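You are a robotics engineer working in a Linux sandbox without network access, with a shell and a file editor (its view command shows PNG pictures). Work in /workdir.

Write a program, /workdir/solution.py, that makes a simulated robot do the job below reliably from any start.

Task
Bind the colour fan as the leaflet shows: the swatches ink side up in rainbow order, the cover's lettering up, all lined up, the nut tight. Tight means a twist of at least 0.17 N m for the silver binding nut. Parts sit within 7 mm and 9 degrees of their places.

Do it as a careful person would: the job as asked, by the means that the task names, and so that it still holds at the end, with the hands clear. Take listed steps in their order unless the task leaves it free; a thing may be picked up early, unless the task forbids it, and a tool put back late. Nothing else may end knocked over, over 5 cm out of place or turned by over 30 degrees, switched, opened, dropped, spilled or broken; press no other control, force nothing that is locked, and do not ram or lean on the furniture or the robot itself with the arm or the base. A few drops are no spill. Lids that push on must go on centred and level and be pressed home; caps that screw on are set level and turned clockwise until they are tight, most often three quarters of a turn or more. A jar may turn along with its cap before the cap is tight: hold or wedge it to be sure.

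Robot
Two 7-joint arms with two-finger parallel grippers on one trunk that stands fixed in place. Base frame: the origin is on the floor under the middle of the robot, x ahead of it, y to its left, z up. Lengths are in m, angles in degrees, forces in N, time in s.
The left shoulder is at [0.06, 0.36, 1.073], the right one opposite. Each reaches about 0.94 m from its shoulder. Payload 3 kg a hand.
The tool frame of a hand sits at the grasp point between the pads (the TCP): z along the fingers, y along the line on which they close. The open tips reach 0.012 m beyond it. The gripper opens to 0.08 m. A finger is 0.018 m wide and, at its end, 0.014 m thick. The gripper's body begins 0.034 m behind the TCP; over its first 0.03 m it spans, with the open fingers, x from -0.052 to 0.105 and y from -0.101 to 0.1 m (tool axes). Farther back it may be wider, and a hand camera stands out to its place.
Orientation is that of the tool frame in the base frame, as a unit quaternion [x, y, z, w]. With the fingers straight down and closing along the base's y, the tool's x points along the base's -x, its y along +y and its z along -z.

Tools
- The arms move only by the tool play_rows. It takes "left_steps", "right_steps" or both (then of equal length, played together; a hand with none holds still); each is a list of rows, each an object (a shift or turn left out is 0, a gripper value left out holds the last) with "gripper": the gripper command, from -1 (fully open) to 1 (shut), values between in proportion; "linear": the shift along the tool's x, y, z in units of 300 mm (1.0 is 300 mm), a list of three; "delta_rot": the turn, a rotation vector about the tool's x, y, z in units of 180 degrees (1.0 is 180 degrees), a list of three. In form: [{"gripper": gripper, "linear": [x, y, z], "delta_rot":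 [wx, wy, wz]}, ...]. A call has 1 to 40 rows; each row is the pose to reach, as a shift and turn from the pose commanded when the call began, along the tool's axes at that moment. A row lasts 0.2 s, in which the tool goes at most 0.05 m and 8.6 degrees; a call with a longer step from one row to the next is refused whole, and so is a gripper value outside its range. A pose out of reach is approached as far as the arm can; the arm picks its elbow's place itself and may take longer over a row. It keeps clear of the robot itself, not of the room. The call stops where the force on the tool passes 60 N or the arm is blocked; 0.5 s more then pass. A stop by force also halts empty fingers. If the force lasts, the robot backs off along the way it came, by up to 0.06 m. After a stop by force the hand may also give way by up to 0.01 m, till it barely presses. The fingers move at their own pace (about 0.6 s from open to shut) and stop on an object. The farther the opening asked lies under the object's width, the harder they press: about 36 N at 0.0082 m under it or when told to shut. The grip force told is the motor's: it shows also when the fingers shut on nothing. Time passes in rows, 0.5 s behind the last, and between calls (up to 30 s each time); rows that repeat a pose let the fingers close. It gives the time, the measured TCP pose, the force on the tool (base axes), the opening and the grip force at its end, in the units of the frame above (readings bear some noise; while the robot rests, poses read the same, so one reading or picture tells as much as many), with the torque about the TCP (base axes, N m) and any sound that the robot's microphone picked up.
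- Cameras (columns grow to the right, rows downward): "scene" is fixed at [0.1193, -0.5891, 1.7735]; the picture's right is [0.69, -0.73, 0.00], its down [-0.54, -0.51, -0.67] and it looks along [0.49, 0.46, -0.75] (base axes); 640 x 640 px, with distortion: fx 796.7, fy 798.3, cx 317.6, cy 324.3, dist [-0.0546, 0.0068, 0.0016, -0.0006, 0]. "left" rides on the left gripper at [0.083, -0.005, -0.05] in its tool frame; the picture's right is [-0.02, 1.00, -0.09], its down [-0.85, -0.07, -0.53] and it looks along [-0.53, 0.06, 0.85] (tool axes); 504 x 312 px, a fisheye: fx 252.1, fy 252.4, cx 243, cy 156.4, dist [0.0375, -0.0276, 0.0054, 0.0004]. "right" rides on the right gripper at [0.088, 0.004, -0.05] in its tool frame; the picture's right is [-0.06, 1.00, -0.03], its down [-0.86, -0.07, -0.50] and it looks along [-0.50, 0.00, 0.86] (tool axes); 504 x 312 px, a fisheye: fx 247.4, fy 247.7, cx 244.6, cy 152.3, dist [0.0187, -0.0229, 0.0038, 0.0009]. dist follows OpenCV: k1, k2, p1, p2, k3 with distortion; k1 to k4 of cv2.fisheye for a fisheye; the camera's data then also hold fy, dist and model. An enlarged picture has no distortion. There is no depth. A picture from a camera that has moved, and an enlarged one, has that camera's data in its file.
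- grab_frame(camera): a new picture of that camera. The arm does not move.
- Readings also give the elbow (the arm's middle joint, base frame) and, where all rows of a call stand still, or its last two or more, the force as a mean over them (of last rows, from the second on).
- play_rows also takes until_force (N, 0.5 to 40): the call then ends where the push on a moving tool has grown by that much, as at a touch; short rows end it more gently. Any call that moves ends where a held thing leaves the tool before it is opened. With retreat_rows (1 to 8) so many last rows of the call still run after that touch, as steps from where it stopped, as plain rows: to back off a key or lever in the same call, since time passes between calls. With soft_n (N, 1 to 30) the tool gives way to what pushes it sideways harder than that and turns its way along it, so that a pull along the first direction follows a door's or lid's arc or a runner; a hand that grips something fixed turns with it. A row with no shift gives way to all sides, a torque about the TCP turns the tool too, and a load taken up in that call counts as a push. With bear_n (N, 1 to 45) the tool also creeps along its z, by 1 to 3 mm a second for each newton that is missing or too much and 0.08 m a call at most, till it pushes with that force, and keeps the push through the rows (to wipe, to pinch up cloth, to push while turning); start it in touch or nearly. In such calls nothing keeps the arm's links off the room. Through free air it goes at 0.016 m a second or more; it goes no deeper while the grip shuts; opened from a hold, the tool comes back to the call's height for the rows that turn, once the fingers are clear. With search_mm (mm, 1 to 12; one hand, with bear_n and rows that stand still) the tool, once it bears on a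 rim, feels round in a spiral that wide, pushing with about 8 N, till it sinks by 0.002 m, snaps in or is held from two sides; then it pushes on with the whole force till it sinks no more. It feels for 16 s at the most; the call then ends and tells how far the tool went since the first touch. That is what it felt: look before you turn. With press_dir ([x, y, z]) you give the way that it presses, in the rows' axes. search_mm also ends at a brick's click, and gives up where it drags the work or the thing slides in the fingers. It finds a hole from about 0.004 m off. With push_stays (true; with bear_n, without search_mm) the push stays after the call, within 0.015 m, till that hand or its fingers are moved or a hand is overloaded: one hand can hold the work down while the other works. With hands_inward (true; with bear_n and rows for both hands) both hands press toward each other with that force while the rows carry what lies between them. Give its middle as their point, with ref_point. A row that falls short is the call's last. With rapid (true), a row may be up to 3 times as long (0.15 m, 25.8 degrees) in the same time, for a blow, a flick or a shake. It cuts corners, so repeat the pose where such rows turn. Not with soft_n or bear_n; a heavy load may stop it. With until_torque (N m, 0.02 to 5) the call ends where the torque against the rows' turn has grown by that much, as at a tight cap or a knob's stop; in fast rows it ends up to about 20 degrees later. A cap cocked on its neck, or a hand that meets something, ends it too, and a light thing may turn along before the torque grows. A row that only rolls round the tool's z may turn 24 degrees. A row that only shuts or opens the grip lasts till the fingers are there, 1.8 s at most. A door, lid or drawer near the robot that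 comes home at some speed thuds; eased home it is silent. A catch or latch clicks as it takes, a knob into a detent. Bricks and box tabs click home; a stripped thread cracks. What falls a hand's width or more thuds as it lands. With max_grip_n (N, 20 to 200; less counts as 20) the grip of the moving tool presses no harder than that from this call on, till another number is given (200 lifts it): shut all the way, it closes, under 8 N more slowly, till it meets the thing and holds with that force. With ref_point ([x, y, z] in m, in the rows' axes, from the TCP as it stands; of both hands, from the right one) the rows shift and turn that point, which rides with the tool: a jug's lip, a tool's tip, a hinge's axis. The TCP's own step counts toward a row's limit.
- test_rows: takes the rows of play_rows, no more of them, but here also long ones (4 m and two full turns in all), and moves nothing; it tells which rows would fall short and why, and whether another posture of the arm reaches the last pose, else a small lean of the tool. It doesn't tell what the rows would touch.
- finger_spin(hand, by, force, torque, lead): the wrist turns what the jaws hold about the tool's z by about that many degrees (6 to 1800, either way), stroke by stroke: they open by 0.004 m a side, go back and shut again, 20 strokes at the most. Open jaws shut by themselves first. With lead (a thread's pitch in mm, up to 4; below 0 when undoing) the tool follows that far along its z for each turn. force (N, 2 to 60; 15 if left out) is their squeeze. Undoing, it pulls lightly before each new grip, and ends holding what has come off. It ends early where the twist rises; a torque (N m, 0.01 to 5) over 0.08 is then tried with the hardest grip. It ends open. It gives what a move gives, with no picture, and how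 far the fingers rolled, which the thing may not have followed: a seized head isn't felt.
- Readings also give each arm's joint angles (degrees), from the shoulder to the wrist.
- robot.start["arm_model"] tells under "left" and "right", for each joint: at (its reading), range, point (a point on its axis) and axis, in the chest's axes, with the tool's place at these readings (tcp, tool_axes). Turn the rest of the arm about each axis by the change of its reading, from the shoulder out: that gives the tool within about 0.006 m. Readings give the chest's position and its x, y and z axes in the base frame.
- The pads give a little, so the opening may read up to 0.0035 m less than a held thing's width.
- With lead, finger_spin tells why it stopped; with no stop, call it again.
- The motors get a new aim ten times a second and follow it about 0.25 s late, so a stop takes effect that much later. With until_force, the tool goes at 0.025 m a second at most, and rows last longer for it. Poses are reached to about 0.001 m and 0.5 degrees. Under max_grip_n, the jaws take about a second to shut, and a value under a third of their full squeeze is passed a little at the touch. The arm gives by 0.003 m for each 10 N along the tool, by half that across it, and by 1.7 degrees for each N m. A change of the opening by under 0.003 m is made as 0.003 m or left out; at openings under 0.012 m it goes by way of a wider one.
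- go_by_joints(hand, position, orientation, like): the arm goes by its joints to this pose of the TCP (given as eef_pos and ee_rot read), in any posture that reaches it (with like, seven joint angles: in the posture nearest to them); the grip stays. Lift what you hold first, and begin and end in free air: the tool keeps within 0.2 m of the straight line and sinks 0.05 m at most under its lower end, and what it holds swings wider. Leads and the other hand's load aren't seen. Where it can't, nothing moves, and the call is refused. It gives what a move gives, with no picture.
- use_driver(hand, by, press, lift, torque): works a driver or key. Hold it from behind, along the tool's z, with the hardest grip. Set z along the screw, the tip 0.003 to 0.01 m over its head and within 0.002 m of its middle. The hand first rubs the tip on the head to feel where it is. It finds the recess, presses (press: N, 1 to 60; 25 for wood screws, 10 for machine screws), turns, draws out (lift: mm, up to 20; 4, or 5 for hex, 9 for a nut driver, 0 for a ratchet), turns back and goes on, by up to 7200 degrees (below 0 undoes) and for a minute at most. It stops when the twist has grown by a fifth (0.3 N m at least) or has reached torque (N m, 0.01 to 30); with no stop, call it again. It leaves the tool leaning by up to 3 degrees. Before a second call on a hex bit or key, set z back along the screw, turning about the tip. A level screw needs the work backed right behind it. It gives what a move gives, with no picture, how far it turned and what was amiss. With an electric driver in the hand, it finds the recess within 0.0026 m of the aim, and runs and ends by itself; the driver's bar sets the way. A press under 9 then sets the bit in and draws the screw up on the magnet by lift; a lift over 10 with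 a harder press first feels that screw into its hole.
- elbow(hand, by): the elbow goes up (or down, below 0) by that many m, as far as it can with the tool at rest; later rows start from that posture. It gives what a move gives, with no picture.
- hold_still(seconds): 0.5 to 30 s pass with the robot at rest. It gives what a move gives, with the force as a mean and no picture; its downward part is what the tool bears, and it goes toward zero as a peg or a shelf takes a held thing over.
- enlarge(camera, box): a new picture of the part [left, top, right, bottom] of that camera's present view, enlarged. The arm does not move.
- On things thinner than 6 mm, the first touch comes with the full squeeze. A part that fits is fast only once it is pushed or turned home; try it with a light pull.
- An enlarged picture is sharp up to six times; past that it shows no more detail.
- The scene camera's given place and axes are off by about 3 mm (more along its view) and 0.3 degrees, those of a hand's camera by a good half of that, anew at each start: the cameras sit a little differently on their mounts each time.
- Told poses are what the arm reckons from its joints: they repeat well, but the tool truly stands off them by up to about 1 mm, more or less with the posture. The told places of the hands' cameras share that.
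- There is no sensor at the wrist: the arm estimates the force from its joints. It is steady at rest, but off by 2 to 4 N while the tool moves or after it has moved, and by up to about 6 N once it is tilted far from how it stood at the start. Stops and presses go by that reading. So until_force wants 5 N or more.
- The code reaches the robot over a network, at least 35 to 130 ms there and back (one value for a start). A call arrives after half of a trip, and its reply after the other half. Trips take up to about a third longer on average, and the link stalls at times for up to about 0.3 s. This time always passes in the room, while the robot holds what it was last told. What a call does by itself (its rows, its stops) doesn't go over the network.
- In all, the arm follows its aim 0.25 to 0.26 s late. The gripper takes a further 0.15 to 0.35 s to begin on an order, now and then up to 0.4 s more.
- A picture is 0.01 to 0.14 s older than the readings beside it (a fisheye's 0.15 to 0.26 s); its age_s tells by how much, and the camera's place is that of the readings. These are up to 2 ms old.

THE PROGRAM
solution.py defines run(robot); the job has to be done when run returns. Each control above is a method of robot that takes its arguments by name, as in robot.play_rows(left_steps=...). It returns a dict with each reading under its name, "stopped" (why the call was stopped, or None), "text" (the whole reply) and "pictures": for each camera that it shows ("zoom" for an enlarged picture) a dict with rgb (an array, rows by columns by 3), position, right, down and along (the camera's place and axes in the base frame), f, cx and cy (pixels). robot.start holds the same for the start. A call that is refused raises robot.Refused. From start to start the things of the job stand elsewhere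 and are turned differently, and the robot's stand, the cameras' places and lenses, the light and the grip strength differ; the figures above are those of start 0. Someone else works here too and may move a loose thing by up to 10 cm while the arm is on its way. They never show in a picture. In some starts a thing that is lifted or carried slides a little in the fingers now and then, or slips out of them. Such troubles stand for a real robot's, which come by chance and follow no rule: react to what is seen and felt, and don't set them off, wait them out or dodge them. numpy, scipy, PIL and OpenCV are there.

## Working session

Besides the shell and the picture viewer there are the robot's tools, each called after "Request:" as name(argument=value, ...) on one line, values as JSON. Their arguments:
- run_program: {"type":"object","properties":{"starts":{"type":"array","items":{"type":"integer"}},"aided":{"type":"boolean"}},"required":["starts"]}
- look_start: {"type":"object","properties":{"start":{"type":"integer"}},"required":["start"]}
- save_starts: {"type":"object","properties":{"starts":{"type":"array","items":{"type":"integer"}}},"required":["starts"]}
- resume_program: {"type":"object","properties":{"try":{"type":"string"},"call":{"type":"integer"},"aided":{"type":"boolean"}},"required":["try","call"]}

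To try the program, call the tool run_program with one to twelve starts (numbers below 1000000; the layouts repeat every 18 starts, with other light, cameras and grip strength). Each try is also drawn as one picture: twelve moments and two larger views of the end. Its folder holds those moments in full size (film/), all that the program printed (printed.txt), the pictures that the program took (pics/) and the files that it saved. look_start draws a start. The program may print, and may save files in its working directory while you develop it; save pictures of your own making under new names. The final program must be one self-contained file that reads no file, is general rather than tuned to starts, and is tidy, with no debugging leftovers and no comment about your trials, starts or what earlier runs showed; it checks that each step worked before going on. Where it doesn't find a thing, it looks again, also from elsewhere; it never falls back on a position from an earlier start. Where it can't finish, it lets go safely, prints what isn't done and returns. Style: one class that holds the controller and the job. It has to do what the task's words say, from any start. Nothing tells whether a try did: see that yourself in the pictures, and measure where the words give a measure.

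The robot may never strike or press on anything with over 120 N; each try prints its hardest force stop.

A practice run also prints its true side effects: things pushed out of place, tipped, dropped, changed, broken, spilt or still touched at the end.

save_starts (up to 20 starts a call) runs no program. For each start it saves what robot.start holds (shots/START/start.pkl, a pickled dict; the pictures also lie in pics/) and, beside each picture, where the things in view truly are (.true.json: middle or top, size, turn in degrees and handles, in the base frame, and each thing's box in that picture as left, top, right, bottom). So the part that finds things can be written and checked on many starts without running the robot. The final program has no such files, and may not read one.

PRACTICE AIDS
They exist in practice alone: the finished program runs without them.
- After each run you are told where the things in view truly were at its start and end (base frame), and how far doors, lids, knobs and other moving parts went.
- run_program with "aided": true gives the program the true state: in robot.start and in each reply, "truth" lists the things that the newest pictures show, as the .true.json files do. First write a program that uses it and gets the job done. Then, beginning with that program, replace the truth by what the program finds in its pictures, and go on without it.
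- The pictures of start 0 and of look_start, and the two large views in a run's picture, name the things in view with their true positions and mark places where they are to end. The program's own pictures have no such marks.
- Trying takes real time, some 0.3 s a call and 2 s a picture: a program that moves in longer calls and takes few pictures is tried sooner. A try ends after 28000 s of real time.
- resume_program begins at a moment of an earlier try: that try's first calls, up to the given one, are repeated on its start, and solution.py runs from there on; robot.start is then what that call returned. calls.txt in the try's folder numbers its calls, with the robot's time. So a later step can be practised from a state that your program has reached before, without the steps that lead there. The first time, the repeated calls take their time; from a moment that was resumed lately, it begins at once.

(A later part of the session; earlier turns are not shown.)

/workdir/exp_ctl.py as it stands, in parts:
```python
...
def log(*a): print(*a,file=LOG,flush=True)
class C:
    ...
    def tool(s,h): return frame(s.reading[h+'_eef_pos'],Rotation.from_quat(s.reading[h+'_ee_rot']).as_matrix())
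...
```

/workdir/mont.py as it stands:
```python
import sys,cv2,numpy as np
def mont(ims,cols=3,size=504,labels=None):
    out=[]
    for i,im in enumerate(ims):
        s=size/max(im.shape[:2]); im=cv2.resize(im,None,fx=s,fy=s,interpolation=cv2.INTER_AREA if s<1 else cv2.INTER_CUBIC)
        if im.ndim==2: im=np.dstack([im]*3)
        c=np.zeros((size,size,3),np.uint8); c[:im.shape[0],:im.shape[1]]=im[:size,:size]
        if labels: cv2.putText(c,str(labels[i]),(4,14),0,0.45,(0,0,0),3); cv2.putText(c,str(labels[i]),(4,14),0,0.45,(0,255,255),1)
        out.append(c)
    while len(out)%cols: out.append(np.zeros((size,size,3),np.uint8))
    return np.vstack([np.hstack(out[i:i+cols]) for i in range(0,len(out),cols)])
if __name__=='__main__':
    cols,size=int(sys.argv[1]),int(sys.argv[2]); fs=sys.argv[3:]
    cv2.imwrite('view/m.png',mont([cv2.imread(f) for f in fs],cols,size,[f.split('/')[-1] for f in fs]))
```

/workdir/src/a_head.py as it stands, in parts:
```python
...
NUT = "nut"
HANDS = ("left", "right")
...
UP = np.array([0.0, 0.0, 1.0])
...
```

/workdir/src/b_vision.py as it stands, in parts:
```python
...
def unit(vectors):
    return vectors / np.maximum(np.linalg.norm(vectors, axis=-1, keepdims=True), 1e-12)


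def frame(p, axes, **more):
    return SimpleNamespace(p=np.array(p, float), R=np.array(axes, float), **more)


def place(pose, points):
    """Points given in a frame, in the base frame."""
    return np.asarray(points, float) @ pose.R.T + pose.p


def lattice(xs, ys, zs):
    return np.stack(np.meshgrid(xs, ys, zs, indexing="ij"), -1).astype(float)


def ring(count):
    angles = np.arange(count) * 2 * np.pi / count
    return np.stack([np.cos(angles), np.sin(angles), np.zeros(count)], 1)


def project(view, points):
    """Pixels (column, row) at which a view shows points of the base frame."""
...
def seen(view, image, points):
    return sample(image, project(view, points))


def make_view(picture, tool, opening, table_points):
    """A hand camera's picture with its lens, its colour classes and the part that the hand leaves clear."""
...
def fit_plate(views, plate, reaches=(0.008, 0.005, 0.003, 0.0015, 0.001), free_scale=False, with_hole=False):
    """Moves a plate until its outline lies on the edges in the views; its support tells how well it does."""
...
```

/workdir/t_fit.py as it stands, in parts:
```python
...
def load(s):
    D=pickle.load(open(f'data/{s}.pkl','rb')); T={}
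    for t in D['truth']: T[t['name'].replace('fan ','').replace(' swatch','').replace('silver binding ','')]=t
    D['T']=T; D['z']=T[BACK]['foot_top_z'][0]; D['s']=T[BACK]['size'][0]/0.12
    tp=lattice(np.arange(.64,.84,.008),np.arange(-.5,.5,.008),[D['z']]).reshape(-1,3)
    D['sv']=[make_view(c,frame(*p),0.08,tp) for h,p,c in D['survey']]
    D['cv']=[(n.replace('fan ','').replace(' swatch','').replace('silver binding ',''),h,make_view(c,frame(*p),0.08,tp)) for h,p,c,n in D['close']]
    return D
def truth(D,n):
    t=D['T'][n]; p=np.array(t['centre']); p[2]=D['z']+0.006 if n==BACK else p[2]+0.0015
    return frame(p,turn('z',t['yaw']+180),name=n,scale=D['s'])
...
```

View /workdir/runs/011_start0/film.png

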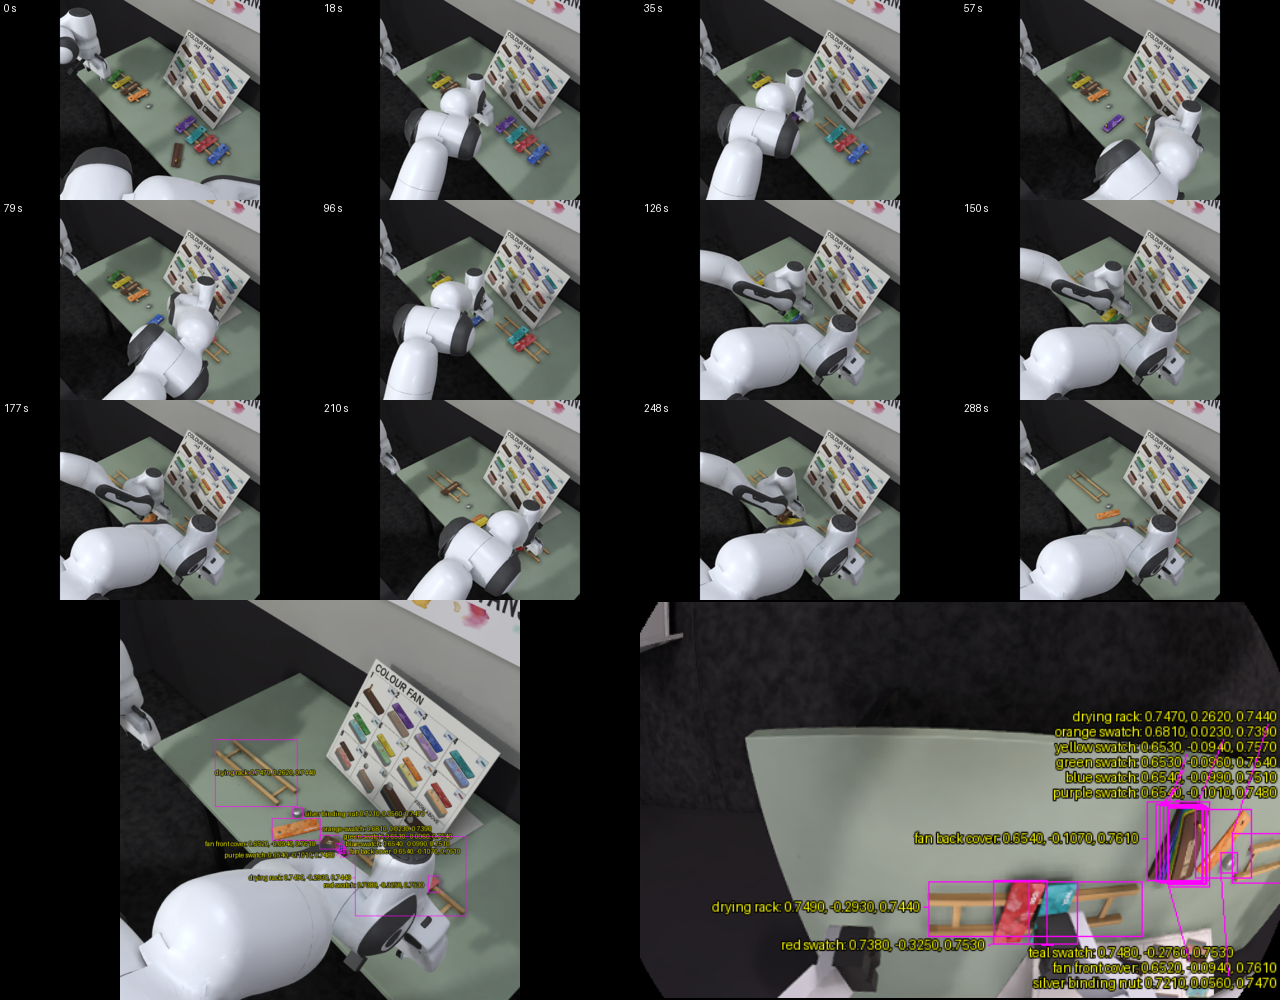

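```bash
cd /workdir && grep -n -E "^(held|post|RESULT|grip)" runs/011_start0/log.txt | cut -c1-190 | head -150
```

```text
5:grip right p [ 0.6182 -0.2359  0.7502] e [ 0.2 -0.1 -0.1] yaw 32.8 F [-0.7, -1.1, -0.7] M [0.26, -0.29, 0.04] w 0.0405 g 36.0 t 12.3 None 
7:held [4.000e-02 3.062e+01 8.208e+01] [-3.55 -3.94 -0.1 ] 0.68
11:grip right p [ 0.6759 -0.0408  0.753 ] e [0.1 0.  0.4] yaw -0.1 F [-0.9, -2.9, 0.4] M [0.21, -0.15, -0.07] w 0.0543 g 0.1 t 19.3 None 
16:grip right p [ 0.7829 -0.1679  0.7635] e [-0.1  0.2  0.1] yaw -3.8 F [-1.2, -2.7, -0.8] M [0.36, -0.23, -0.18] w 0.0401 g 36.2 t 26.7 None 
20:held [ 0.34 28.27 84.56] [-0.12  0.16 -0.15] 0.99
22:held [ 0.39 28.25 84.58] [ 0.01  0.09 -0.12] 0.98
23:post [609.8 -39.2 783.1] 0.5691796715466262
26:held [ 0.35 28.27 84.51] [ 0.02  0.14 -0.06] 0.97
29:held [ 0.35 28.28 84.5 ] [ 0.03  0.15 -0.05] 0.96
32:held [ 0.35 28.28 84.51] [ 0.01  0.14 -0.04] 0.96
35:held [ 0.35 28.28 84.52] [ 0.01  0.15 -0.06] 0.95
39:held [ 0.35 28.29 84.52] [-0.04  0.15 -0.03] 0.85
40:RESULT [0.14 0.09 6.37] None [0.6, -1.1, -1.1]
42:grip right p [ 0.6762 -0.0416  0.7595] e [0. 0. 0.] yaw -0.2 F [-0.9, -1.5, -0.3] M [0.22, -0.14, -0.11] w 0.054 g 0.1 t 45.1 None 
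47:grip right p [ 0.7106 -0.3838  0.7636] e [-0.5  0.5  0.1] yaw 176.8 F [-0.8, -2.4, -1.1] M [0.23, -0.06, -0.05] w 0.0403 g 36.0 t 55.8 None 
51:held [-0.23 27.62 84.  ] [-0.31  0.22 -1.45] 0.99
53:held [-0.24 27.58 84.05] [-0.35  0.31 -1.38] 0.98
54:post [610.  -38.9 783. ] 0.648287530696481
57:held [-0.24 27.64 83.96] [-0.29  0.42 -1.39] 0.95
60:held [-0.24 27.66 83.96] [-0.38  0.43 -1.33] 0.89
61:RESULT [-0.05  0.05  6.04] None [-0.8, -2.7, -0.8]
63:grip right p [ 0.6768 -0.0418  0.7622] e [-0.4 -1.5  0. ] yaw -1.3 F [-1.9, -1.8, -1.0] M [0.23, -0.22, -0.01] w 0.0541 g 0.1 t 73.2 None 
68:grip right p [ 0.7254 -0.243   0.7663] e [-1.4  0.1  0.4] yaw 177.0 F [-0.2, 0.2, 3.0] M [-0.05, 0.01, -0.22] w 0.0 g 24.9 t 83.7 None 
72:held [-2.09 26.82 87.64] [-0.24  0.38 -0.04] 0.0
74:held [-2.24 26.84 87.87] [-0.24  0.38 -0.04] 0.0
75:post [610.6 -39.3 782.4] 0.7004324517687278
78:held [-2.47 26.84 87.87] [-0.24  0.38 -0.04] 0.0
81:held [-2.46 26.79 87.96] [-0.24  0.38 -0.04] 0.0
84:held [-2.07 26.98 87.82] [-0.24  0.38 -0.04] 0.0
87:held [-1.95 26.86 88.  ] [-0.24  0.38 -0.04] 0.0
91:held [-2.03 27.15 87.7 ] [-0.24  0.38 -0.04] 0.0
92:RESULT [0.59 0.14 6.71] None [-0.8, -1.5, -0.9]
94:grip right p [ 0.6758 -0.0393  0.7654] e [ 0.  -0.1  0.2] yaw -0.1 F [-0.7, -1.7, -0.2] M [0.12, -0.05, 0.02] w 0.0538 g 0.0 t 105.3 None 
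100:grip left p [0.733  0.3688 0.7629] e [-0.4 -0.5  0.2] yaw -163.6 F [2.4, -0.9, -0.2] M [0.1, 0.33, -0.04] w 0.0401 g 35.6 t 120.0 None 
104:held [ 3.06 20.95 83.43] [ 0.14  0.05 -0.11] 0.99
106:held [ 3.11 20.89 83.53] [ 0.04 -0.02 -0.09] 0.96
107:post [608.2 -33.7 783.9] 0.6825493886490344
110:held [ 3.06 20.99 83.44] [ 0.04  0.11 -0.16] 0.94
113:held [ 3.06 20.99 83.43] [ 0.05  0.11 -0.16] 0.95
116:held [ 3.06 20.96 83.44] [ 0.04  0.09 -0.14] 0.94
119:held [ 3.1  21.01 83.45] [ 0.26  0.13 -0.14] 0.88
120:RESULT [-0.19 -0.26  6.26] None [-0.1, -1.0, 0.5]
122:grip left p [ 0.6738 -0.0354  0.7646] e [-0.4 -0.2  1.4] yaw 0.1 F [0.5, -0.6, 1.0] M [-0.09, 0.09, -0.16] w 0.054 g 0.2 t 139.1 None 
127:grip left p [0.7579 0.3    0.7591] e [-0.1  0.1 -0.1] yaw -2.7 F [0.9, -1.1, 1.6] M [0.19, 0.24, -0.04] w 0.0403 g 36.2 t 147.1 None 
131:held [ 3.31 23.77 80.66] [-0.61  0.15 -0.41] 0.69
133:held [ 3.3  23.77 80.68] [-0.26  0.26 -0.41] 0.9
134:post [608.4 -33.5 784.1] 0.6252267453627313
137:held [ 3.35 23.76 80.69] [-0.1   0.16 -0.42] 0.79
140:held [ 3.36 23.75 80.7 ] [-0.09  0.12 -0.43] 0.67
141:RESULT [0.48 0.57 7.04] None [0.5, -1.3, -0.7]
143:grip left p [ 0.674  -0.0356  0.7675] e [ 0.3 -0.3  1.2] yaw 0.0 F [-0.1, -0.8, 3.5] M [0.3, 0.34, -0.02] w 0.0543 g 0.5 t 161.0 None 
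148:grip left p [0.7523 0.153  0.7591] e [-0.  -0.1 -0. ] yaw -10.7 F [0.0, -1.4, 0.8] M [-0.11, 0.12, 0.0] w 0.0403 g 35.8 t 168.4 None 
152:held [ 3.28 23.88 80.53] [ 0.34 -0.04 -0.67] 0.68
154:held [ 3.26 23.9  80.48] [-0.04  0.   -0.75] 0.85
155:post [609.4 -29.  779.6] 0.39074637291479325
158:held [ 2.9  22.99 82.11] [-0.66  2.67 -0.5 ] 0.55
161:held [ 2.89 23.08 81.96] [-0.79  2.73 -0.45] 0.57
164:held [ 3.34 24.21 80.1 ] [-0.42  1.38 -0.57] 0.72
167:held [ 3.36 24.54 79.69] [-0.97  2.98 -0.63] 0.77
171:held [ 3.6 26.7 77.4] [-4.26 12.49 -0.19] 0.75
172:RESULT [-0.61  0.33 -4.54] None [-2.0, -1.4, 10.5]
174:held [ 3.62 26.97 77.16] [-4.54 13.4  -0.24] 0.71
176:held [ 3.59 26.96 77.17] [-4.4  13.51 -0.15] 0.79
177:post [615.1 -33.5 773.5] 0.16252792903464855
180:held [ 3.77 27.91 76.41] [-4.82 16.82  0.2 ] 0.65
183:held [ 3.76 27.92 76.38] [-4.72 16.87  0.06] 0.63
186:held [ 3.75 27.93 76.37] [-4.72 16.87  0.08] 0.64
189:held [ 3.75 27.94 76.37] [-4.68 16.85  0.09] 0.63
193:held [ 3.77 27.9  76.4 ] [-4.78 16.9   0.08] 0.69
194:RESULT [ 0.29 -0.22  6.73] None [1.3, -1.9, 2.1]
196:grip left p [ 0.6793 -0.0357  0.7703] e [ 0.3 -0.1  1. ] yaw -0.1 F [1.5, -0.5, 4.1] M [-0.04, 0.27, -0.03] w 0.0541 g 0.1 t 196.9 None 
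202:grip right p [ 0.717  -0.3065  0.7664] e [-1.  -0.7 -0.1] yaw 170.1 F [-0.3, -3.4, -2.0] M [0.23, 0.02, -0.11] w 0.0 g 28.1 t 211.2 None 
206:held [-2.86 27.47 88.32] [-0.18 -0.02 -0.2 ] 0.0
208:held [-0.09 27.03 88.79] [-0.65 -1.12  2.59] 0.0
209:post [615.2 -31.7 768.3] 0.2230823251999604
212:held [8.000e-02 3.045e+01 9.055e+01] [-0.61 -0.94  2.12] 0.0
215:held [-4.000e-02  3.036e+01  9.027e+01] [-0.61 -0.94  2.12] 0.0
218:held [-7.000e-02  3.250e+01  9.112e+01] [-0.58 -0.72  1.89] 0.0
221:held [ 0.18 32.23 91.12] [-0.58 -0.72  1.89] 0.0
225:held [ 0.36 35.63 92.92] [-0.51 -0.03  1.42] 0.0
226:RESULT [-3.72  0.27  6.  ] None [-1.1, -2.5, -0.2]
228:grip right p [ 0.6749 -0.0317  0.7717] e [-0.1  0.1 -0.1] yaw 2.5 F [0.1, -3.9, -0.9] M [0.46, -0.02, -0.03] w 0.054 g 0.0 t 231.4 None 
234:grip left p [0.7592 0.2264 0.7618] e [ 0.5 -0.5  0.7] yaw -1.4 F [1.1, -1.4, 0.7] M [0.05, 0.06, -0.05] w 0.0401 g 35.9 t 242.2 None 
238:held [ 3.24 22.16 80.3 ] [ 0.23  3.89 -0.58] 0.8
240:held [ 3.28 22.21 80.33] [ 0.5   3.88 -0.42] 0.77
241:post [611.3 -28.4 762.3] 0.1708716215681222
244:held [ 3.25 22.21 80.35] [ 0.24  3.87 -0.44] 0.82
247:held [ 3.25 22.21 80.35] [ 0.24  3.87 -0.43] 0.83
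250:held [ 3.25 22.22 80.36] [ 0.27  3.88 -0.41] 0.84
253:held [ 3.26 22.22 80.36] [ 0.31  3.89 -0.42] 0.83
257:held [ 3.26 22.21 80.36] [ 0.13  3.87 -0.54] 0.83
258:RESULT [-0.04 -0.11  1.88] stopped in row 8 (left hand): the force on the tool changed by as much as was asked; the commanded pose now lies on the row's line, as far along as the tool go
260:held [ 7.82 14.02 87.49] [0.28 4.43 0.2 ] 0.83
262:held [11.84 11.02 94.6 ] [ 6.81 -3.54  3.72] 0.03
263:post [609.1 -29.2 758.1] 0.07173301142014396
266:held [ 3.98 15.35 89.09] [-1.76  7.55  4.72] 0.12
269:held [-2.27 16.99 83.57] [-12.31  21.76  10.  ] 0.2
272:held [ 2.1 19.6 84.1] [-14.32  20.26   8.73] 0.14
275:held [ 2.75 19.64 83.84] [-14.34  20.19   8.66] 0.15
279:held [ 3.12 19.74 84.2 ] [-14.5   20.3    8.82] 0.14
280:RESULT [-2.53 -1.39 -7.19] stopped in row 4 (left hand): the force on the tool changed by as much as was asked; the commanded pose now lies on the row's line, as far along as the tool go
282:held [ 0.69 23.81 82.41] [-6.42 36.07  7.66] 0.22
284:held [15.01 21.23 81.77] [3.180e+00 3.911e+01 1.000e-02] 0.03
285:post [613.9 -24.4 759.9] 0.034417985830731315
288:held [17.09 26.86 89.34] [  6.95  35.36 -15.82] 0.06
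291:held [25.98 26.73 97.51] [  7.04  34.85 -27.27] 0.05
294:held [15.15 29.33 89.76] [ 13.86  33.99 -17.86] 0.1
297:held [ 9.95 30.64 87.07] [ 14.65  33.87 -11.34] 0.07
301:held [ 9.42 35.18 95.5 ] [ 14.08  33.96 -15.21] 0.11
302:RESULT [-9.13  3.47  4.32] None [2.1, -2.0, 1.4]
304:grip left p [ 0.6622 -0.0264  0.7753] e [-0.   0.1  0.2] yaw -1.2 F [2.0, -1.9, -0.6] M [0.05, 0.12, 0.15] w 0.0536 g 0.1 t 282.8 None 
```

```bash
cd /workdir && ls runs/011_start0/*.pkl | tr '\n' ' ' | sed 's#runs/011_start0/##g' | cut -c1-1200; cat > t_show.py <<'EOF'
import sys,pickle,cv2,numpy as np,glob
from mont import mont
d=sys.argv[1]; ims=[];lab=[]
for k in sys.argv[4:]:
    f=glob.glob(f'runs/{d}*/v{int(k):03d}_*.pkl')[0]
    a=pickle.load(open(f,'rb')); ims.append(np.ascontiguousarray(np.asarray(a[0]['rgb'],np.uint8)[:,:,::-1])); lab.append(f.split('/')[-1])
cv2.imwrite('view/m.png',mont(ims,int(sys.argv[2]),int(sys.argv[3]),lab))
EOF
python3 t_show.py 011 3 504 1 2 17 34 39 40
```

```text
v001_back cover.pkl v002_back.pkl v003_purple.pkl v004_post.pkl v005_post.pkl v006_hover.pkl v007_hover.pkl v008_hover.pkl v009_hover.pkl v010_in.pkl v011_blue.pkl v012_post.pkl v013_post.pkl v014_hover.pkl v015_in.pkl v016_teal.pkl v017_post.pkl v018_post.pkl v019_hover.pkl v020_hover.pkl v021_hover.pkl v022_hover.pkl v023_in.pkl v024_green.pkl v025_post.pkl v026_post.pkl v027_hover.pkl v028_hover.pkl v029_hover.pkl v030_in.pkl v031_yellow.pkl v032_post.pkl v033_post.pkl v034_hover.pkl v035_in.pkl v036_orange.pkl v037_post.pkl v038_post.pkl v039_hover.pkl v040_hover.pkl v041_hover.pkl v042_hover.pkl v043_in.pkl v044_post.pkl v045_post.pkl v046_hover.pkl v047_hover.pkl v048_hover.pkl v049_hover.pkl v050_in.pkl v051_red.pkl v052_post.pkl v053_post.pkl v054_hover.pkl v055_hover.pkl v056_hover.pkl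 v057_hover.pkl v058_in.pkl v059_front cover.pkl v060_post.pkl v061_post.pkl v062_hover.pkl v063_hover.pkl v064_hover.pkl v065_hover.pkl v066_in.pkl v067_post.pkl v068_post.pkl v069_hover.pkl v070_hover.pkl v071_hover.pkl v072_hover.pkl v073_in.pkl v074_post.pkl v075_post.pkl v076_hover.pkl v077_hover.pkl v078_hover.pkl v079_hover.pkl v080_in.pkl 
```

View /workdir/view/m.png

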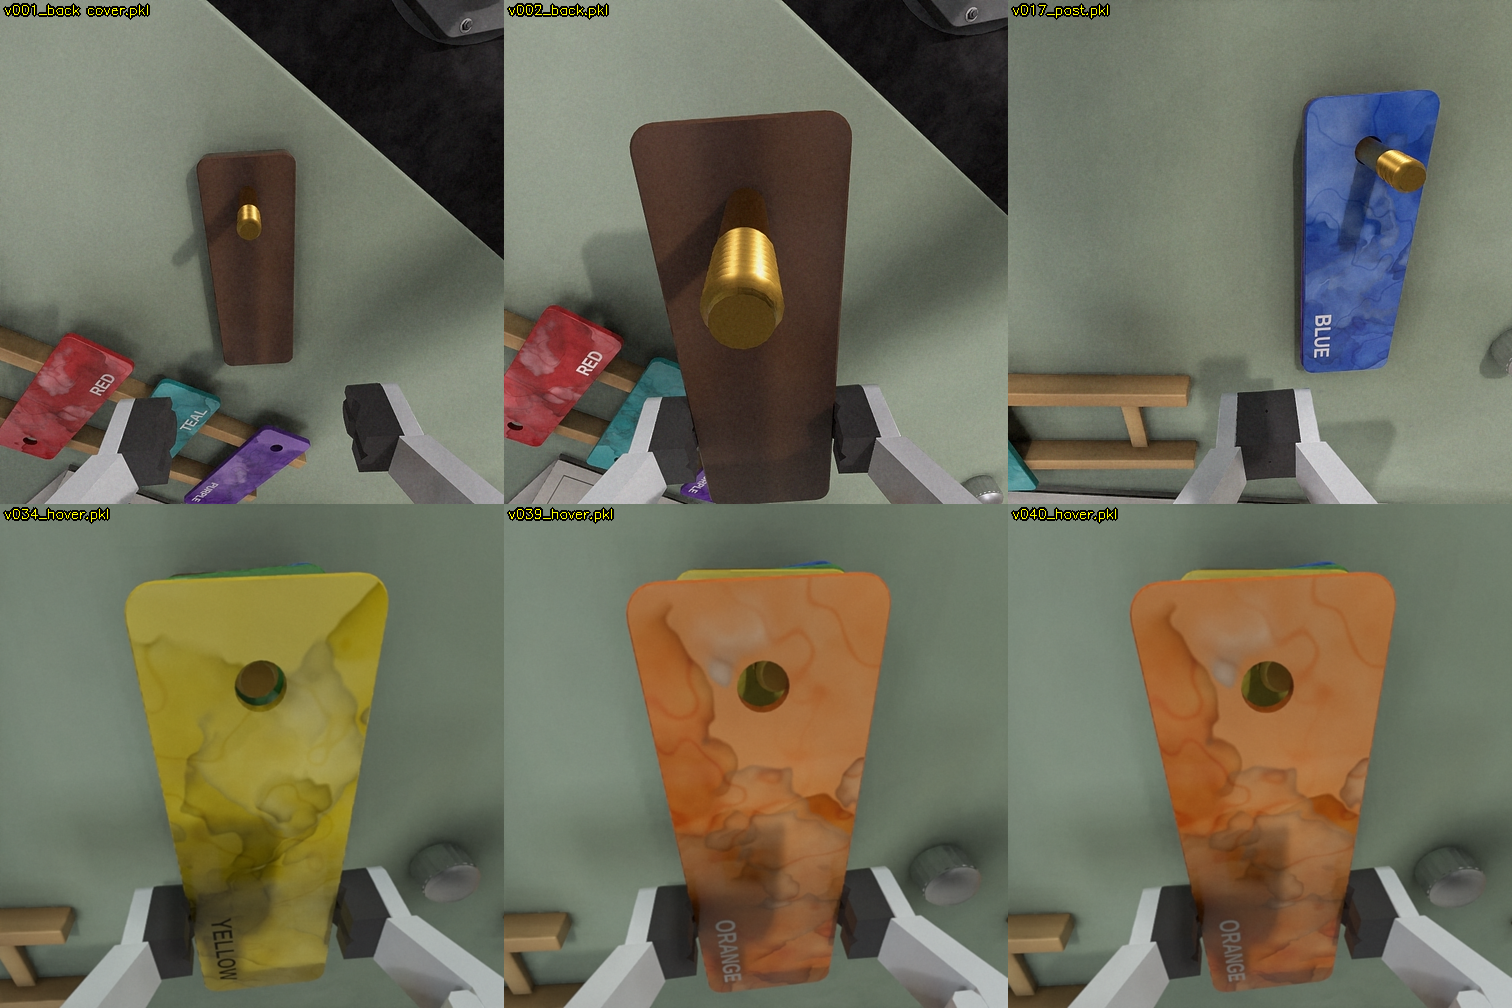

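```bash
cd /workdir && cat > t_pad.py <<'EOF'
from t_fit import *
ims=[]
for s in (108,109,110):
    D=load(s)
    for h in HANDS:
        v=[v for n,hh,v in D['cv'] if hh==h][0]
        g=lattice([0.009],np.arange(-.065,.065,.0001),np.arange(0.022,-.02,-.0001))[0].transpose(1,0,2)
        im=np.ascontiguousarray((255*(seen(v,v.rgb,place(v.tool,g))/255)**0.6)[:,:,::-1].astype(np.uint8))
        for z in (0.012,0,-0.006): r=int((0.022-z)*1e4); im[r,::4]=(0,0,255)
        for y in (-.054,-.048,-.04,.04,.048,.054): c=int((y+.065)*1e4); im[::4,c]=(0,0,255)
        ims.append(np.hstack([im[:,:350],im[:,-350:]]))
cv2.imwrite('view/m.png',np.vstack([np.hstack(ims[i:i+2]) for i in (0,2,4)]))
EOF
python3 t_pad.py
```

```text
(no output)
```

View /workdir/view/m.png

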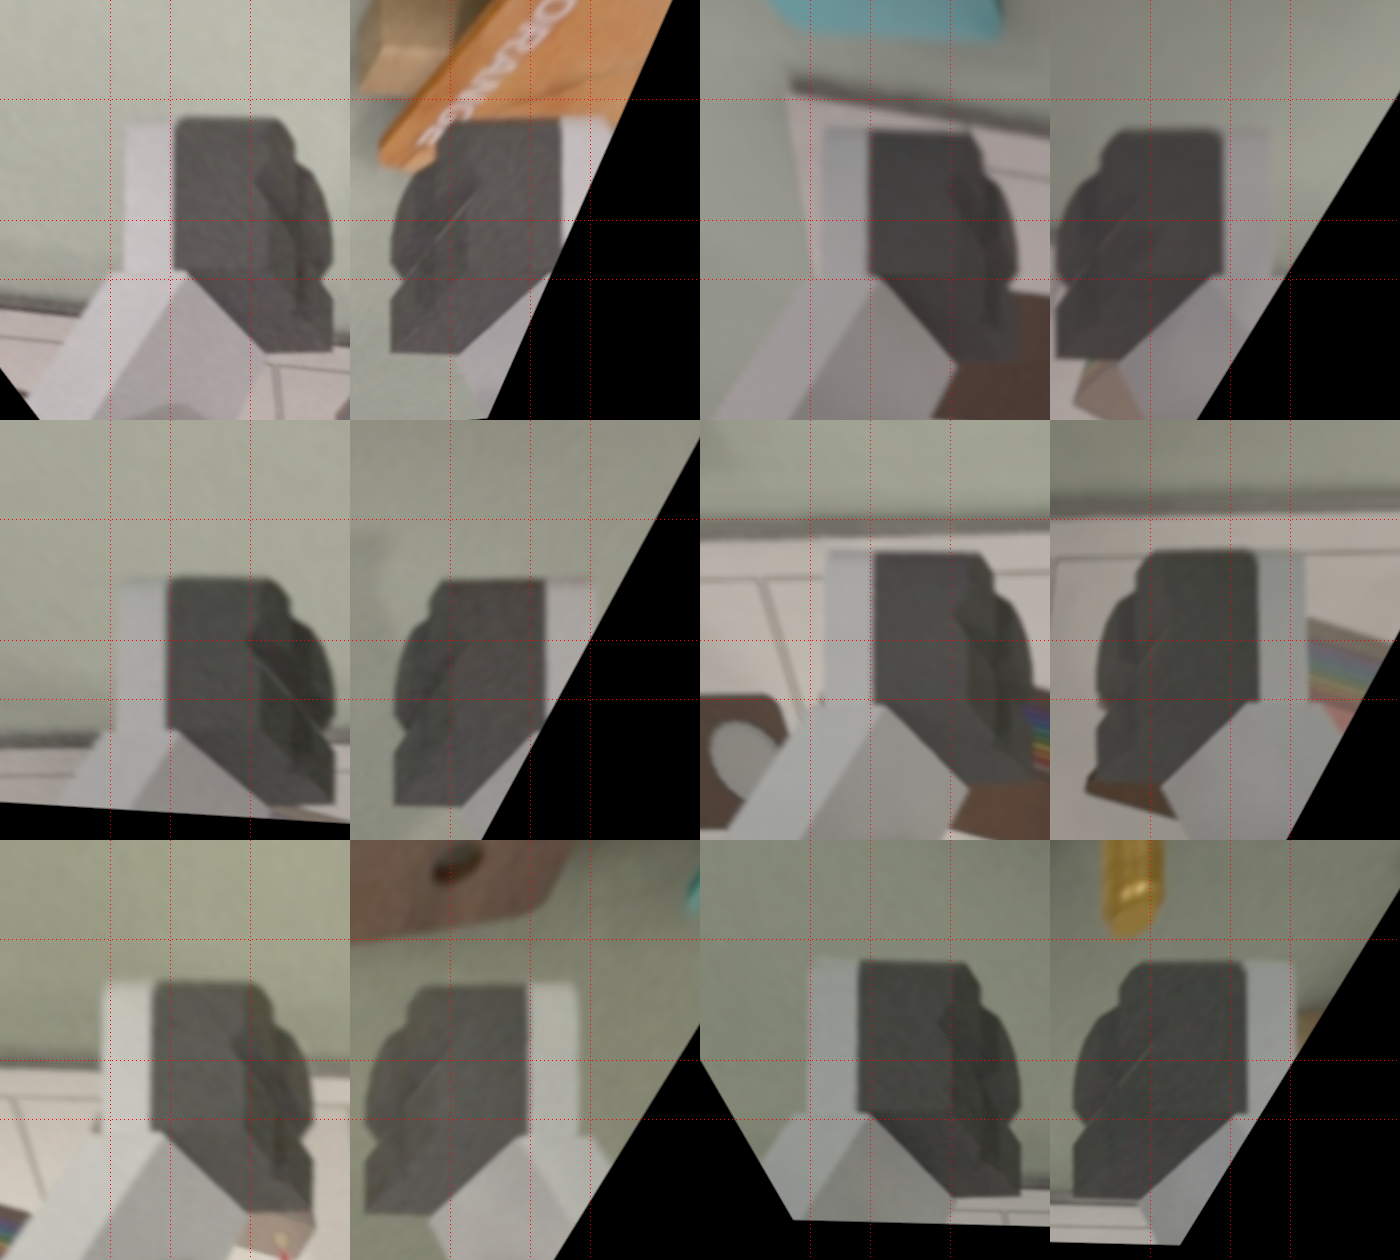

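```bash
cd /workdir && cat > src/c_round.py <<'EOF'


def round_outline(profile, axes=np.eye(3), above=-1.0):
    """The outline of a turned shape, given as (radius, height) pairs, without what lies under `above`."""
    def outline(view, base):
        points = base + np.concatenate([radius * ring(40) + height * UP for radius, height in profile]) @ axes.T
        hull = cv2.convexHull(project(view, points).astype(np.float32), returnPoints=False)[:, 0]
        corners = points[np.r_[hull, hull[0]]]
        way = np.r_[0, np.cumsum(np.linalg.norm(np.diff(project(view, corners), axis=0), axis=1))]
        points = np.stack([np.interp(np.arange(64) * way[-1] / 64, way, corners[:, k]) for k in range(3)], 1)
        keep = (points - base) @ axes[:, 2] > above
        return points[keep], unit(np.roll(points, -1, 0) - np.roll(points, 1, 0))[keep]
    return outline


def pad_outline(view, tcp):
    """Points on the edges of the hand's own black pads, and the directions of those edges."""
    edges = np.concatenate([(PAD_EDGES + [0, view.opening / 2, 0]) * [1, side, 1] for side in (-1, 1)])
    points = np.linspace(edges[:, 0], edges[:, 1], 10).reshape(-1, 3)
    return tcp + points @ view.tool.R.T, np.tile(unit(edges[:, 1] - edges[:, 0]), (10, 1)) @ view.tool.R.T


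def edge_match(view, points, directions, shifts, blur):
    """For each shift of an outline, how well edges of the picture run along it (0 to 1)."""
    smooth = cv2.GaussianBlur(np.log(view.rgb + 20), (0, 0), blur)
    gx, gy = (cv2.Sobel(smooth, cv2.CV_32F, *order) * (blur + 1) / 8 for order in ((1, 0), (0, 1)))
    tensor = np.dstack([(gx * gx).sum(-1), (gx * gy).sum(-1), (gy * gy).sum(-1)]) * view.clear[..., None]
    xx, xy, yy = np.moveaxis(seen(view, tensor.astype(np.float32), points + shifts[:, None]), -1, 0)
    tx, ty = unit(project(view, points + 1e-4 * directions) - project(view, points)).T
    across = np.maximum(xx * ty * ty - 2 * xy * tx * ty + yy * tx * tx, 0)
    edge = np.maximum(np.sqrt(across) - 1.5 * np.sqrt(np.maximum(xx + yy - across, 0)), 0)
    return (edge / (edge + 0.15)).mean(1)


def fit_shape(views, guess, outline, reach):
    """Finds the place, within reach (x, y, z) of a guess, at which a shape's outline fits the views best."""
    best, reach = np.array(guess, float), np.array(reach, float)
    for step in (0.0008, 0.0003, 0.0001):
        shifts = lattice(*(np.arange(-round(r / step), round(r / step) + 1) * step for r in reach)).reshape(-1, 3)
        scores = np.zeros(len(shifts))
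        for view in views:
            blur = max(0.5, 0.4 * step * view.focal[0] / np.linalg.norm(best - view.p))
            scores += edge_match(view, *outline(view, best), shifts, float(blur)) / len(views)
        best = best + shifts[scores.argmax()]
        reach = np.minimum(reach, 1.5 * step)
    return frame(best, np.eye(3), support=float(scores.max()))
EOF
cat > t_pad.py <<'EOF'
from t_fit import *
exec(open('src/c_round.py').read())
PAD_EDGES=np.array([[(0.009,0.0085,-0.004),(0.009,0.0085,0.007)],[(0.009,0.0,0.009),(0.009,0.007,0.009)]])
out=[]
for s in range(108,126):
    D=load(s)
    for h in HANDS:
        vs=[(n,v) for n,hh,v in D['cv'] if hh==h]
        o=[];e=[]
        for n,v in vs:
            if n!=NUT and D['T'][n]['tilt']<1:
                t=truth(D,n); pl=fit_plate([v],t)
                if pl.support>0.75: e.append((pl.p-t.p)@v.tool.R)
            v.opening=0.08; v.clear=np.ones_like(v.clear)
            q=fit_shape([v],v.tool.p,pad_outline,[0.0056]*3); o.append([*((q.p-v.tool.p)@v.tool.R),q.support*1e-3])
        o=np.array(o)*1e3; e=np.array(e)*1e3
        if len(e)==0: continue
        print(s,h[0],np.round(np.median(o,0),2),np.round(np.std(o,0),1),len(e),np.round(np.mean(e,0),1),np.round(np.std(e,0),1)); out.append([*np.median(o,0)[:3],*np.mean(e,0)])
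out=np.array(out); print(out.mean(0),out.std(0)); d=out[:,:3]-out[:,3:]; print(np.median(d,0),d.mean(0),d.std(0))
EOF
python3 t_pad.py
```

```text
108 l [1.45 1.82 0.15 0.82] [0.2 0.1 0.1 0. ] 4 [-0.2  2.6  2.1] [0.2 0.2 0.8]
108 r [-1.25 -0.3   0.89  0.83] [1.4 0.8 1.1 0. ] 6 [-4.1  0.3  1.2] [0.9 0.6 1.5]
109 l [ 0.51  0.74 -3.4   0.83] [0.1 0.1 0.3 0. ] 3 [-1.   0.9 -1.1] [0.3 0.3 0.2]
109 r [ 1.55  1.5  -1.2   0.83] [1.5 0.8 1.1 0.1] 5 [-0.6  0.8 -0.8] [0.8 0.3 1.4]
110 l [ 0.46 -1.25 -1.7   0.79] [0.3 0.3 0.2 0. ] 4 [-1.1 -0.9 -1.2] [0.4 0.4 0.3]
110 r [ 1.63  0.2  -0.2   0.82] [0.2 0.1 0.2 0. ] 6 [ 0.4  1.4 -0.5] [0.8 0.5 1.3]
111 l [ 1.67 -0.56 -0.9   0.81] [0.2 0.2 0.3 0. ] 6 [ 1.6  0.2 -0.4] [2.  0.8 1.6]
111 r [ 1.   -0.15 -0.05  0.7 ] [0.1 0.2 0.2 0. ] 4 [-0.1 -0.7  0.5] [0.2 0.5 0.4]
112 l [ 2.2   0.61 -2.35  0.78] [0.2 0.1 0.3 0. ] 5 [ 1.5 -0.9 -2.8] [0.7 0.5 2.2]
112 r [ 1.05  0.05 -0.25  0.74] [0.1 0.1 0.2 0. ] 3 [-0.3 -0.1 -0.2] [0.3 0.4 1.1]
113 l [ 1.8   1.3  -0.75  0.83] [0.  0.3 0.3 0. ] 4 [-0.7  1.4  1.9] [0.4 0.3 0.4]
113 r [-0.51 -0.    3.25  0.83] [1.6 1.  1.  0. ] 6 [-1.8 -0.7  4.2] [0.5 0.6 1.5]
114 l [ 3.05 -0.51 -4.3   0.79] [0.2 0.3 0.2 0. ] 3 [ 0.3 -1.1 -3.3] [2.  0.3 0.7]
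114 r [ 1.9  -2.06  0.85  0.8 ] [0.2 0.2 0.2 0. ] 5 [ 0.3 -2.4  1.1] [0.3 0.5 1.8]
115 l [ 3.94 -0.9  -3.48  0.81] [0.1 0.1 0.1 0. ] 4 [ 3.  -1.  -3.9] [0.5 0.7 1.4]
115 r [-0.6   0.6   0.95  0.83] [0.1 0.1 0.2 0. ] 4 [-2.9  0.4  1.3] [0.7 0.7 0.4]
116 l [-0.74  1.74  2.65  0.69] [0.3 0.2 0.3 0. ] 6 [-2.3  2.1  3.6] [0.4 0.7 1.3]
116 r [-1.35 -2.2   1.15  0.79] [1.4 1.  1.  0. ] 4 [-2.7 -2.1  2.2] [0.3 0.4 0.7]
117 l [ 3.45  1.6  -1.9   0.73] [0.1 0.3 0.4 0. ] 6 [ 0.7  1.9 -2.6] [1.  0.5 1.7]
117 r [ 0.85 -0.   -0.3   0.72] [0.2 0.3 0.3 0. ] 2 [-1.1  0.   1.8] [0.7 0.  0.2]
118 l [ 1.8   0.55 -2.44  0.84] [1.3 0.8 1.  0. ] 4 [ 0.9  0.9 -2.1] [0.3 0.5 0.1]
118 r [-2.14  0.8   3.6   0.84] [0.1 0.2 0.1 0. ] 4 [-3.6  1.9  3.3] [0.4 0.4 0.2]
119 l [ 0.74 -1.83 -2.29  0.81] [1.3 0.7 0.8 0.1] 4 [ 0.4  1.1 -2.2] [0.8 6.7 2.6]
119 r [1.25 1.81 0.6  0.81] [0.2 0.2 0.3 0.1] 2 [ 0.2  0.9 -2.5] [0.2 0.  0.4]
120 l [ 0.25 -0.11 -3.95  0.7 ] [0.2 0.3 0.2 0. ] 4 [-2.8  0.  -2.5] [0.5 0.4 0.3]
120 r [ 0.35 -0.17  4.75  0.82] [0.1 0.2 0.3 0. ] 6 [-1.2 -0.2  5.3] [0.5 0.7 1.3]
121 l [-0.45  0.81  0.3   0.81] [0.2 0.1 0.3 0. ] 6 [-1.9  0.5  1.1] [0.7 0.3 1.2]
121 r [ 0.3  -0.95  0.85  0.79] [0.2 0.1 0.2 0. ] 4 [-1.2 -1.9  2.6] [0.3 1.  0.4]
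122 l [ 0.9   2.16 -1.41  0.62] [0.2 0.2 0.2 0. ] 5 [-0.5  2.4 -1.8] [0.7 0.3 1.6]
122 r [1.75 1.4  2.2  0.71] [0.2 0.3 0.2 0. ] 3 [-0.1  1.6  3.4] [0.5 0.9 0.2]
123 l [ 2.23  0.8  -2.89  0.82] [0.2 0.2 0.3 0. ] 4 [ 1.3  0.4 -4. ] [1.2 0.2 2.1]
123 r [ 0.7  -0.7   0.71  0.83] [0.1 0.4 0.2 0. ] 3 [-0.9 -0.2  2.1] [0.2 0.6 0.2]
124 l [-2.65  1.4   2.15  0.8 ] [0.2 0.1 0.1 0. ] 2 [-4.7  0.8  4. ] [0.4 0.2 0.2]
124 r [ 1.1  -0.3  -0.55  0.82] [1.7 1.1 1.2 0.1] 6 [-0.2 -0.5 -0.5] [0.5 0.4 1.5]
125 l [-0.1  -0.   -0.65  0.83] [0.1 0.2 0.6 0. ] 4 [-3.3  0.5 -0.2] [0.9 0.4 1.1]
125 r [ 1.81  0.55 -2.35  0.82] [1.8 1.1 1.2 0. ] 6 [ 0.1  0.5 -2.4] [0.6 0.7 1. ]
[ 0.83026149  0.23482589 -0.34052469 -0.78985895  0.30138556  0.18586215] [1.4207076  1.10043365 2.13730431 1.68610162 1.19887573 2.47668895]
[ 1.53136175 -0.05934576 -0.48077295] [ 1.62012043 -0.06655967 -0.52638684] [0.71169466 0.74449003 1.0666966 ]
```

```bash
cd /workdir && cat > t_pad2.py <<'EOF'
from t_fit import *
import glob
exec(open('src/c_round.py').read())
for Y1 in (0.009,0.0095):
  PAD_EDGES=np.array([[(0.009,Y1,-0.003),(0.009,Y1,0.008)],[(0.009,0.001,0.0097),(0.009,0.008,0.0097)]])
  for k in (1,3,11,4,12,17,18,24,31,36,25,32):
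    a=pickle.load(open(glob.glob(f'runs/011*/v{k:03d}_*.pkl')[0],'rb')); v=make_view(*a); v.opening=a[2]; v.clear=np.ones_like(v.clear)
    q=fit_shape([v],v.tool.p,pad_outline,[0.0056]*3); print(Y1,k,a[2],np.round((q.p-v.tool.p)@v.tool.R*1e3,2),round(q.support,2))
EOF
python3 t_pad2.py
```

```text
0.009 1 0.054 [-0.69  2.17  0.  ] 0.78
0.009 3 0.0543 [-0.85  2.36 -0.29] 0.82
0.009 11 0.054 [-0.58  2.23 -0.1 ] 0.85
0.009 4 0.0401 [-0.43  2.2  -0.28] 0.84
0.009 12 0.0403 [-0.4   2.2  -0.51] 0.83
0.009 17 0.0 [-7.19  2.03  4.71] 0.83
0.009 18 0.0 [-7.19  2.12  4.61] 0.83
0.009 24 0.054 [ 2.33  1.64 -2.29] 0.8
0.009 31 0.054 [ 2.47  1.57 -2.11] 0.83
0.009 36 0.0543 [ 2.48  1.76 -1.89] 0.82
0.009 25 0.0401 [ 2.77  1.75 -2.1 ] 0.78
0.009 32 0.0403 [ 2.78  1.91 -2.52] 0.74
0.0095 1 0.054 [-1.77  2.19  0.8 ] 0.79
0.0095 3 0.0543 [-1.95  2.33  0.51] 0.82
0.0095 11 0.054 [-1.58  2.19  0.6 ] 0.85
0.0095 4 0.0401 [-1.63  2.18  0.52] 0.83
0.0095 12 0.0403 [-1.59  2.1   0.3 ] 0.82
0.0095 17 0.0 [ 6.9   4.46 -5.63] 0.73
0.0095 18 0.0 [ 7.19  4.58 -6.03] 0.73
0.0095 24 0.054 [ 1.48  1.69 -1.59] 0.81
0.0095 31 0.054 [ 1.48  1.63 -1.31] 0.83
0.0095 36 0.0543 [ 1.48  1.85 -1.1 ] 0.82
0.0095 25 0.0401 [ 1.77  1.83 -1.4 ] 0.77
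0.0095 32 0.0403 [ 1.58  1.9  -1.51] 0.72
```

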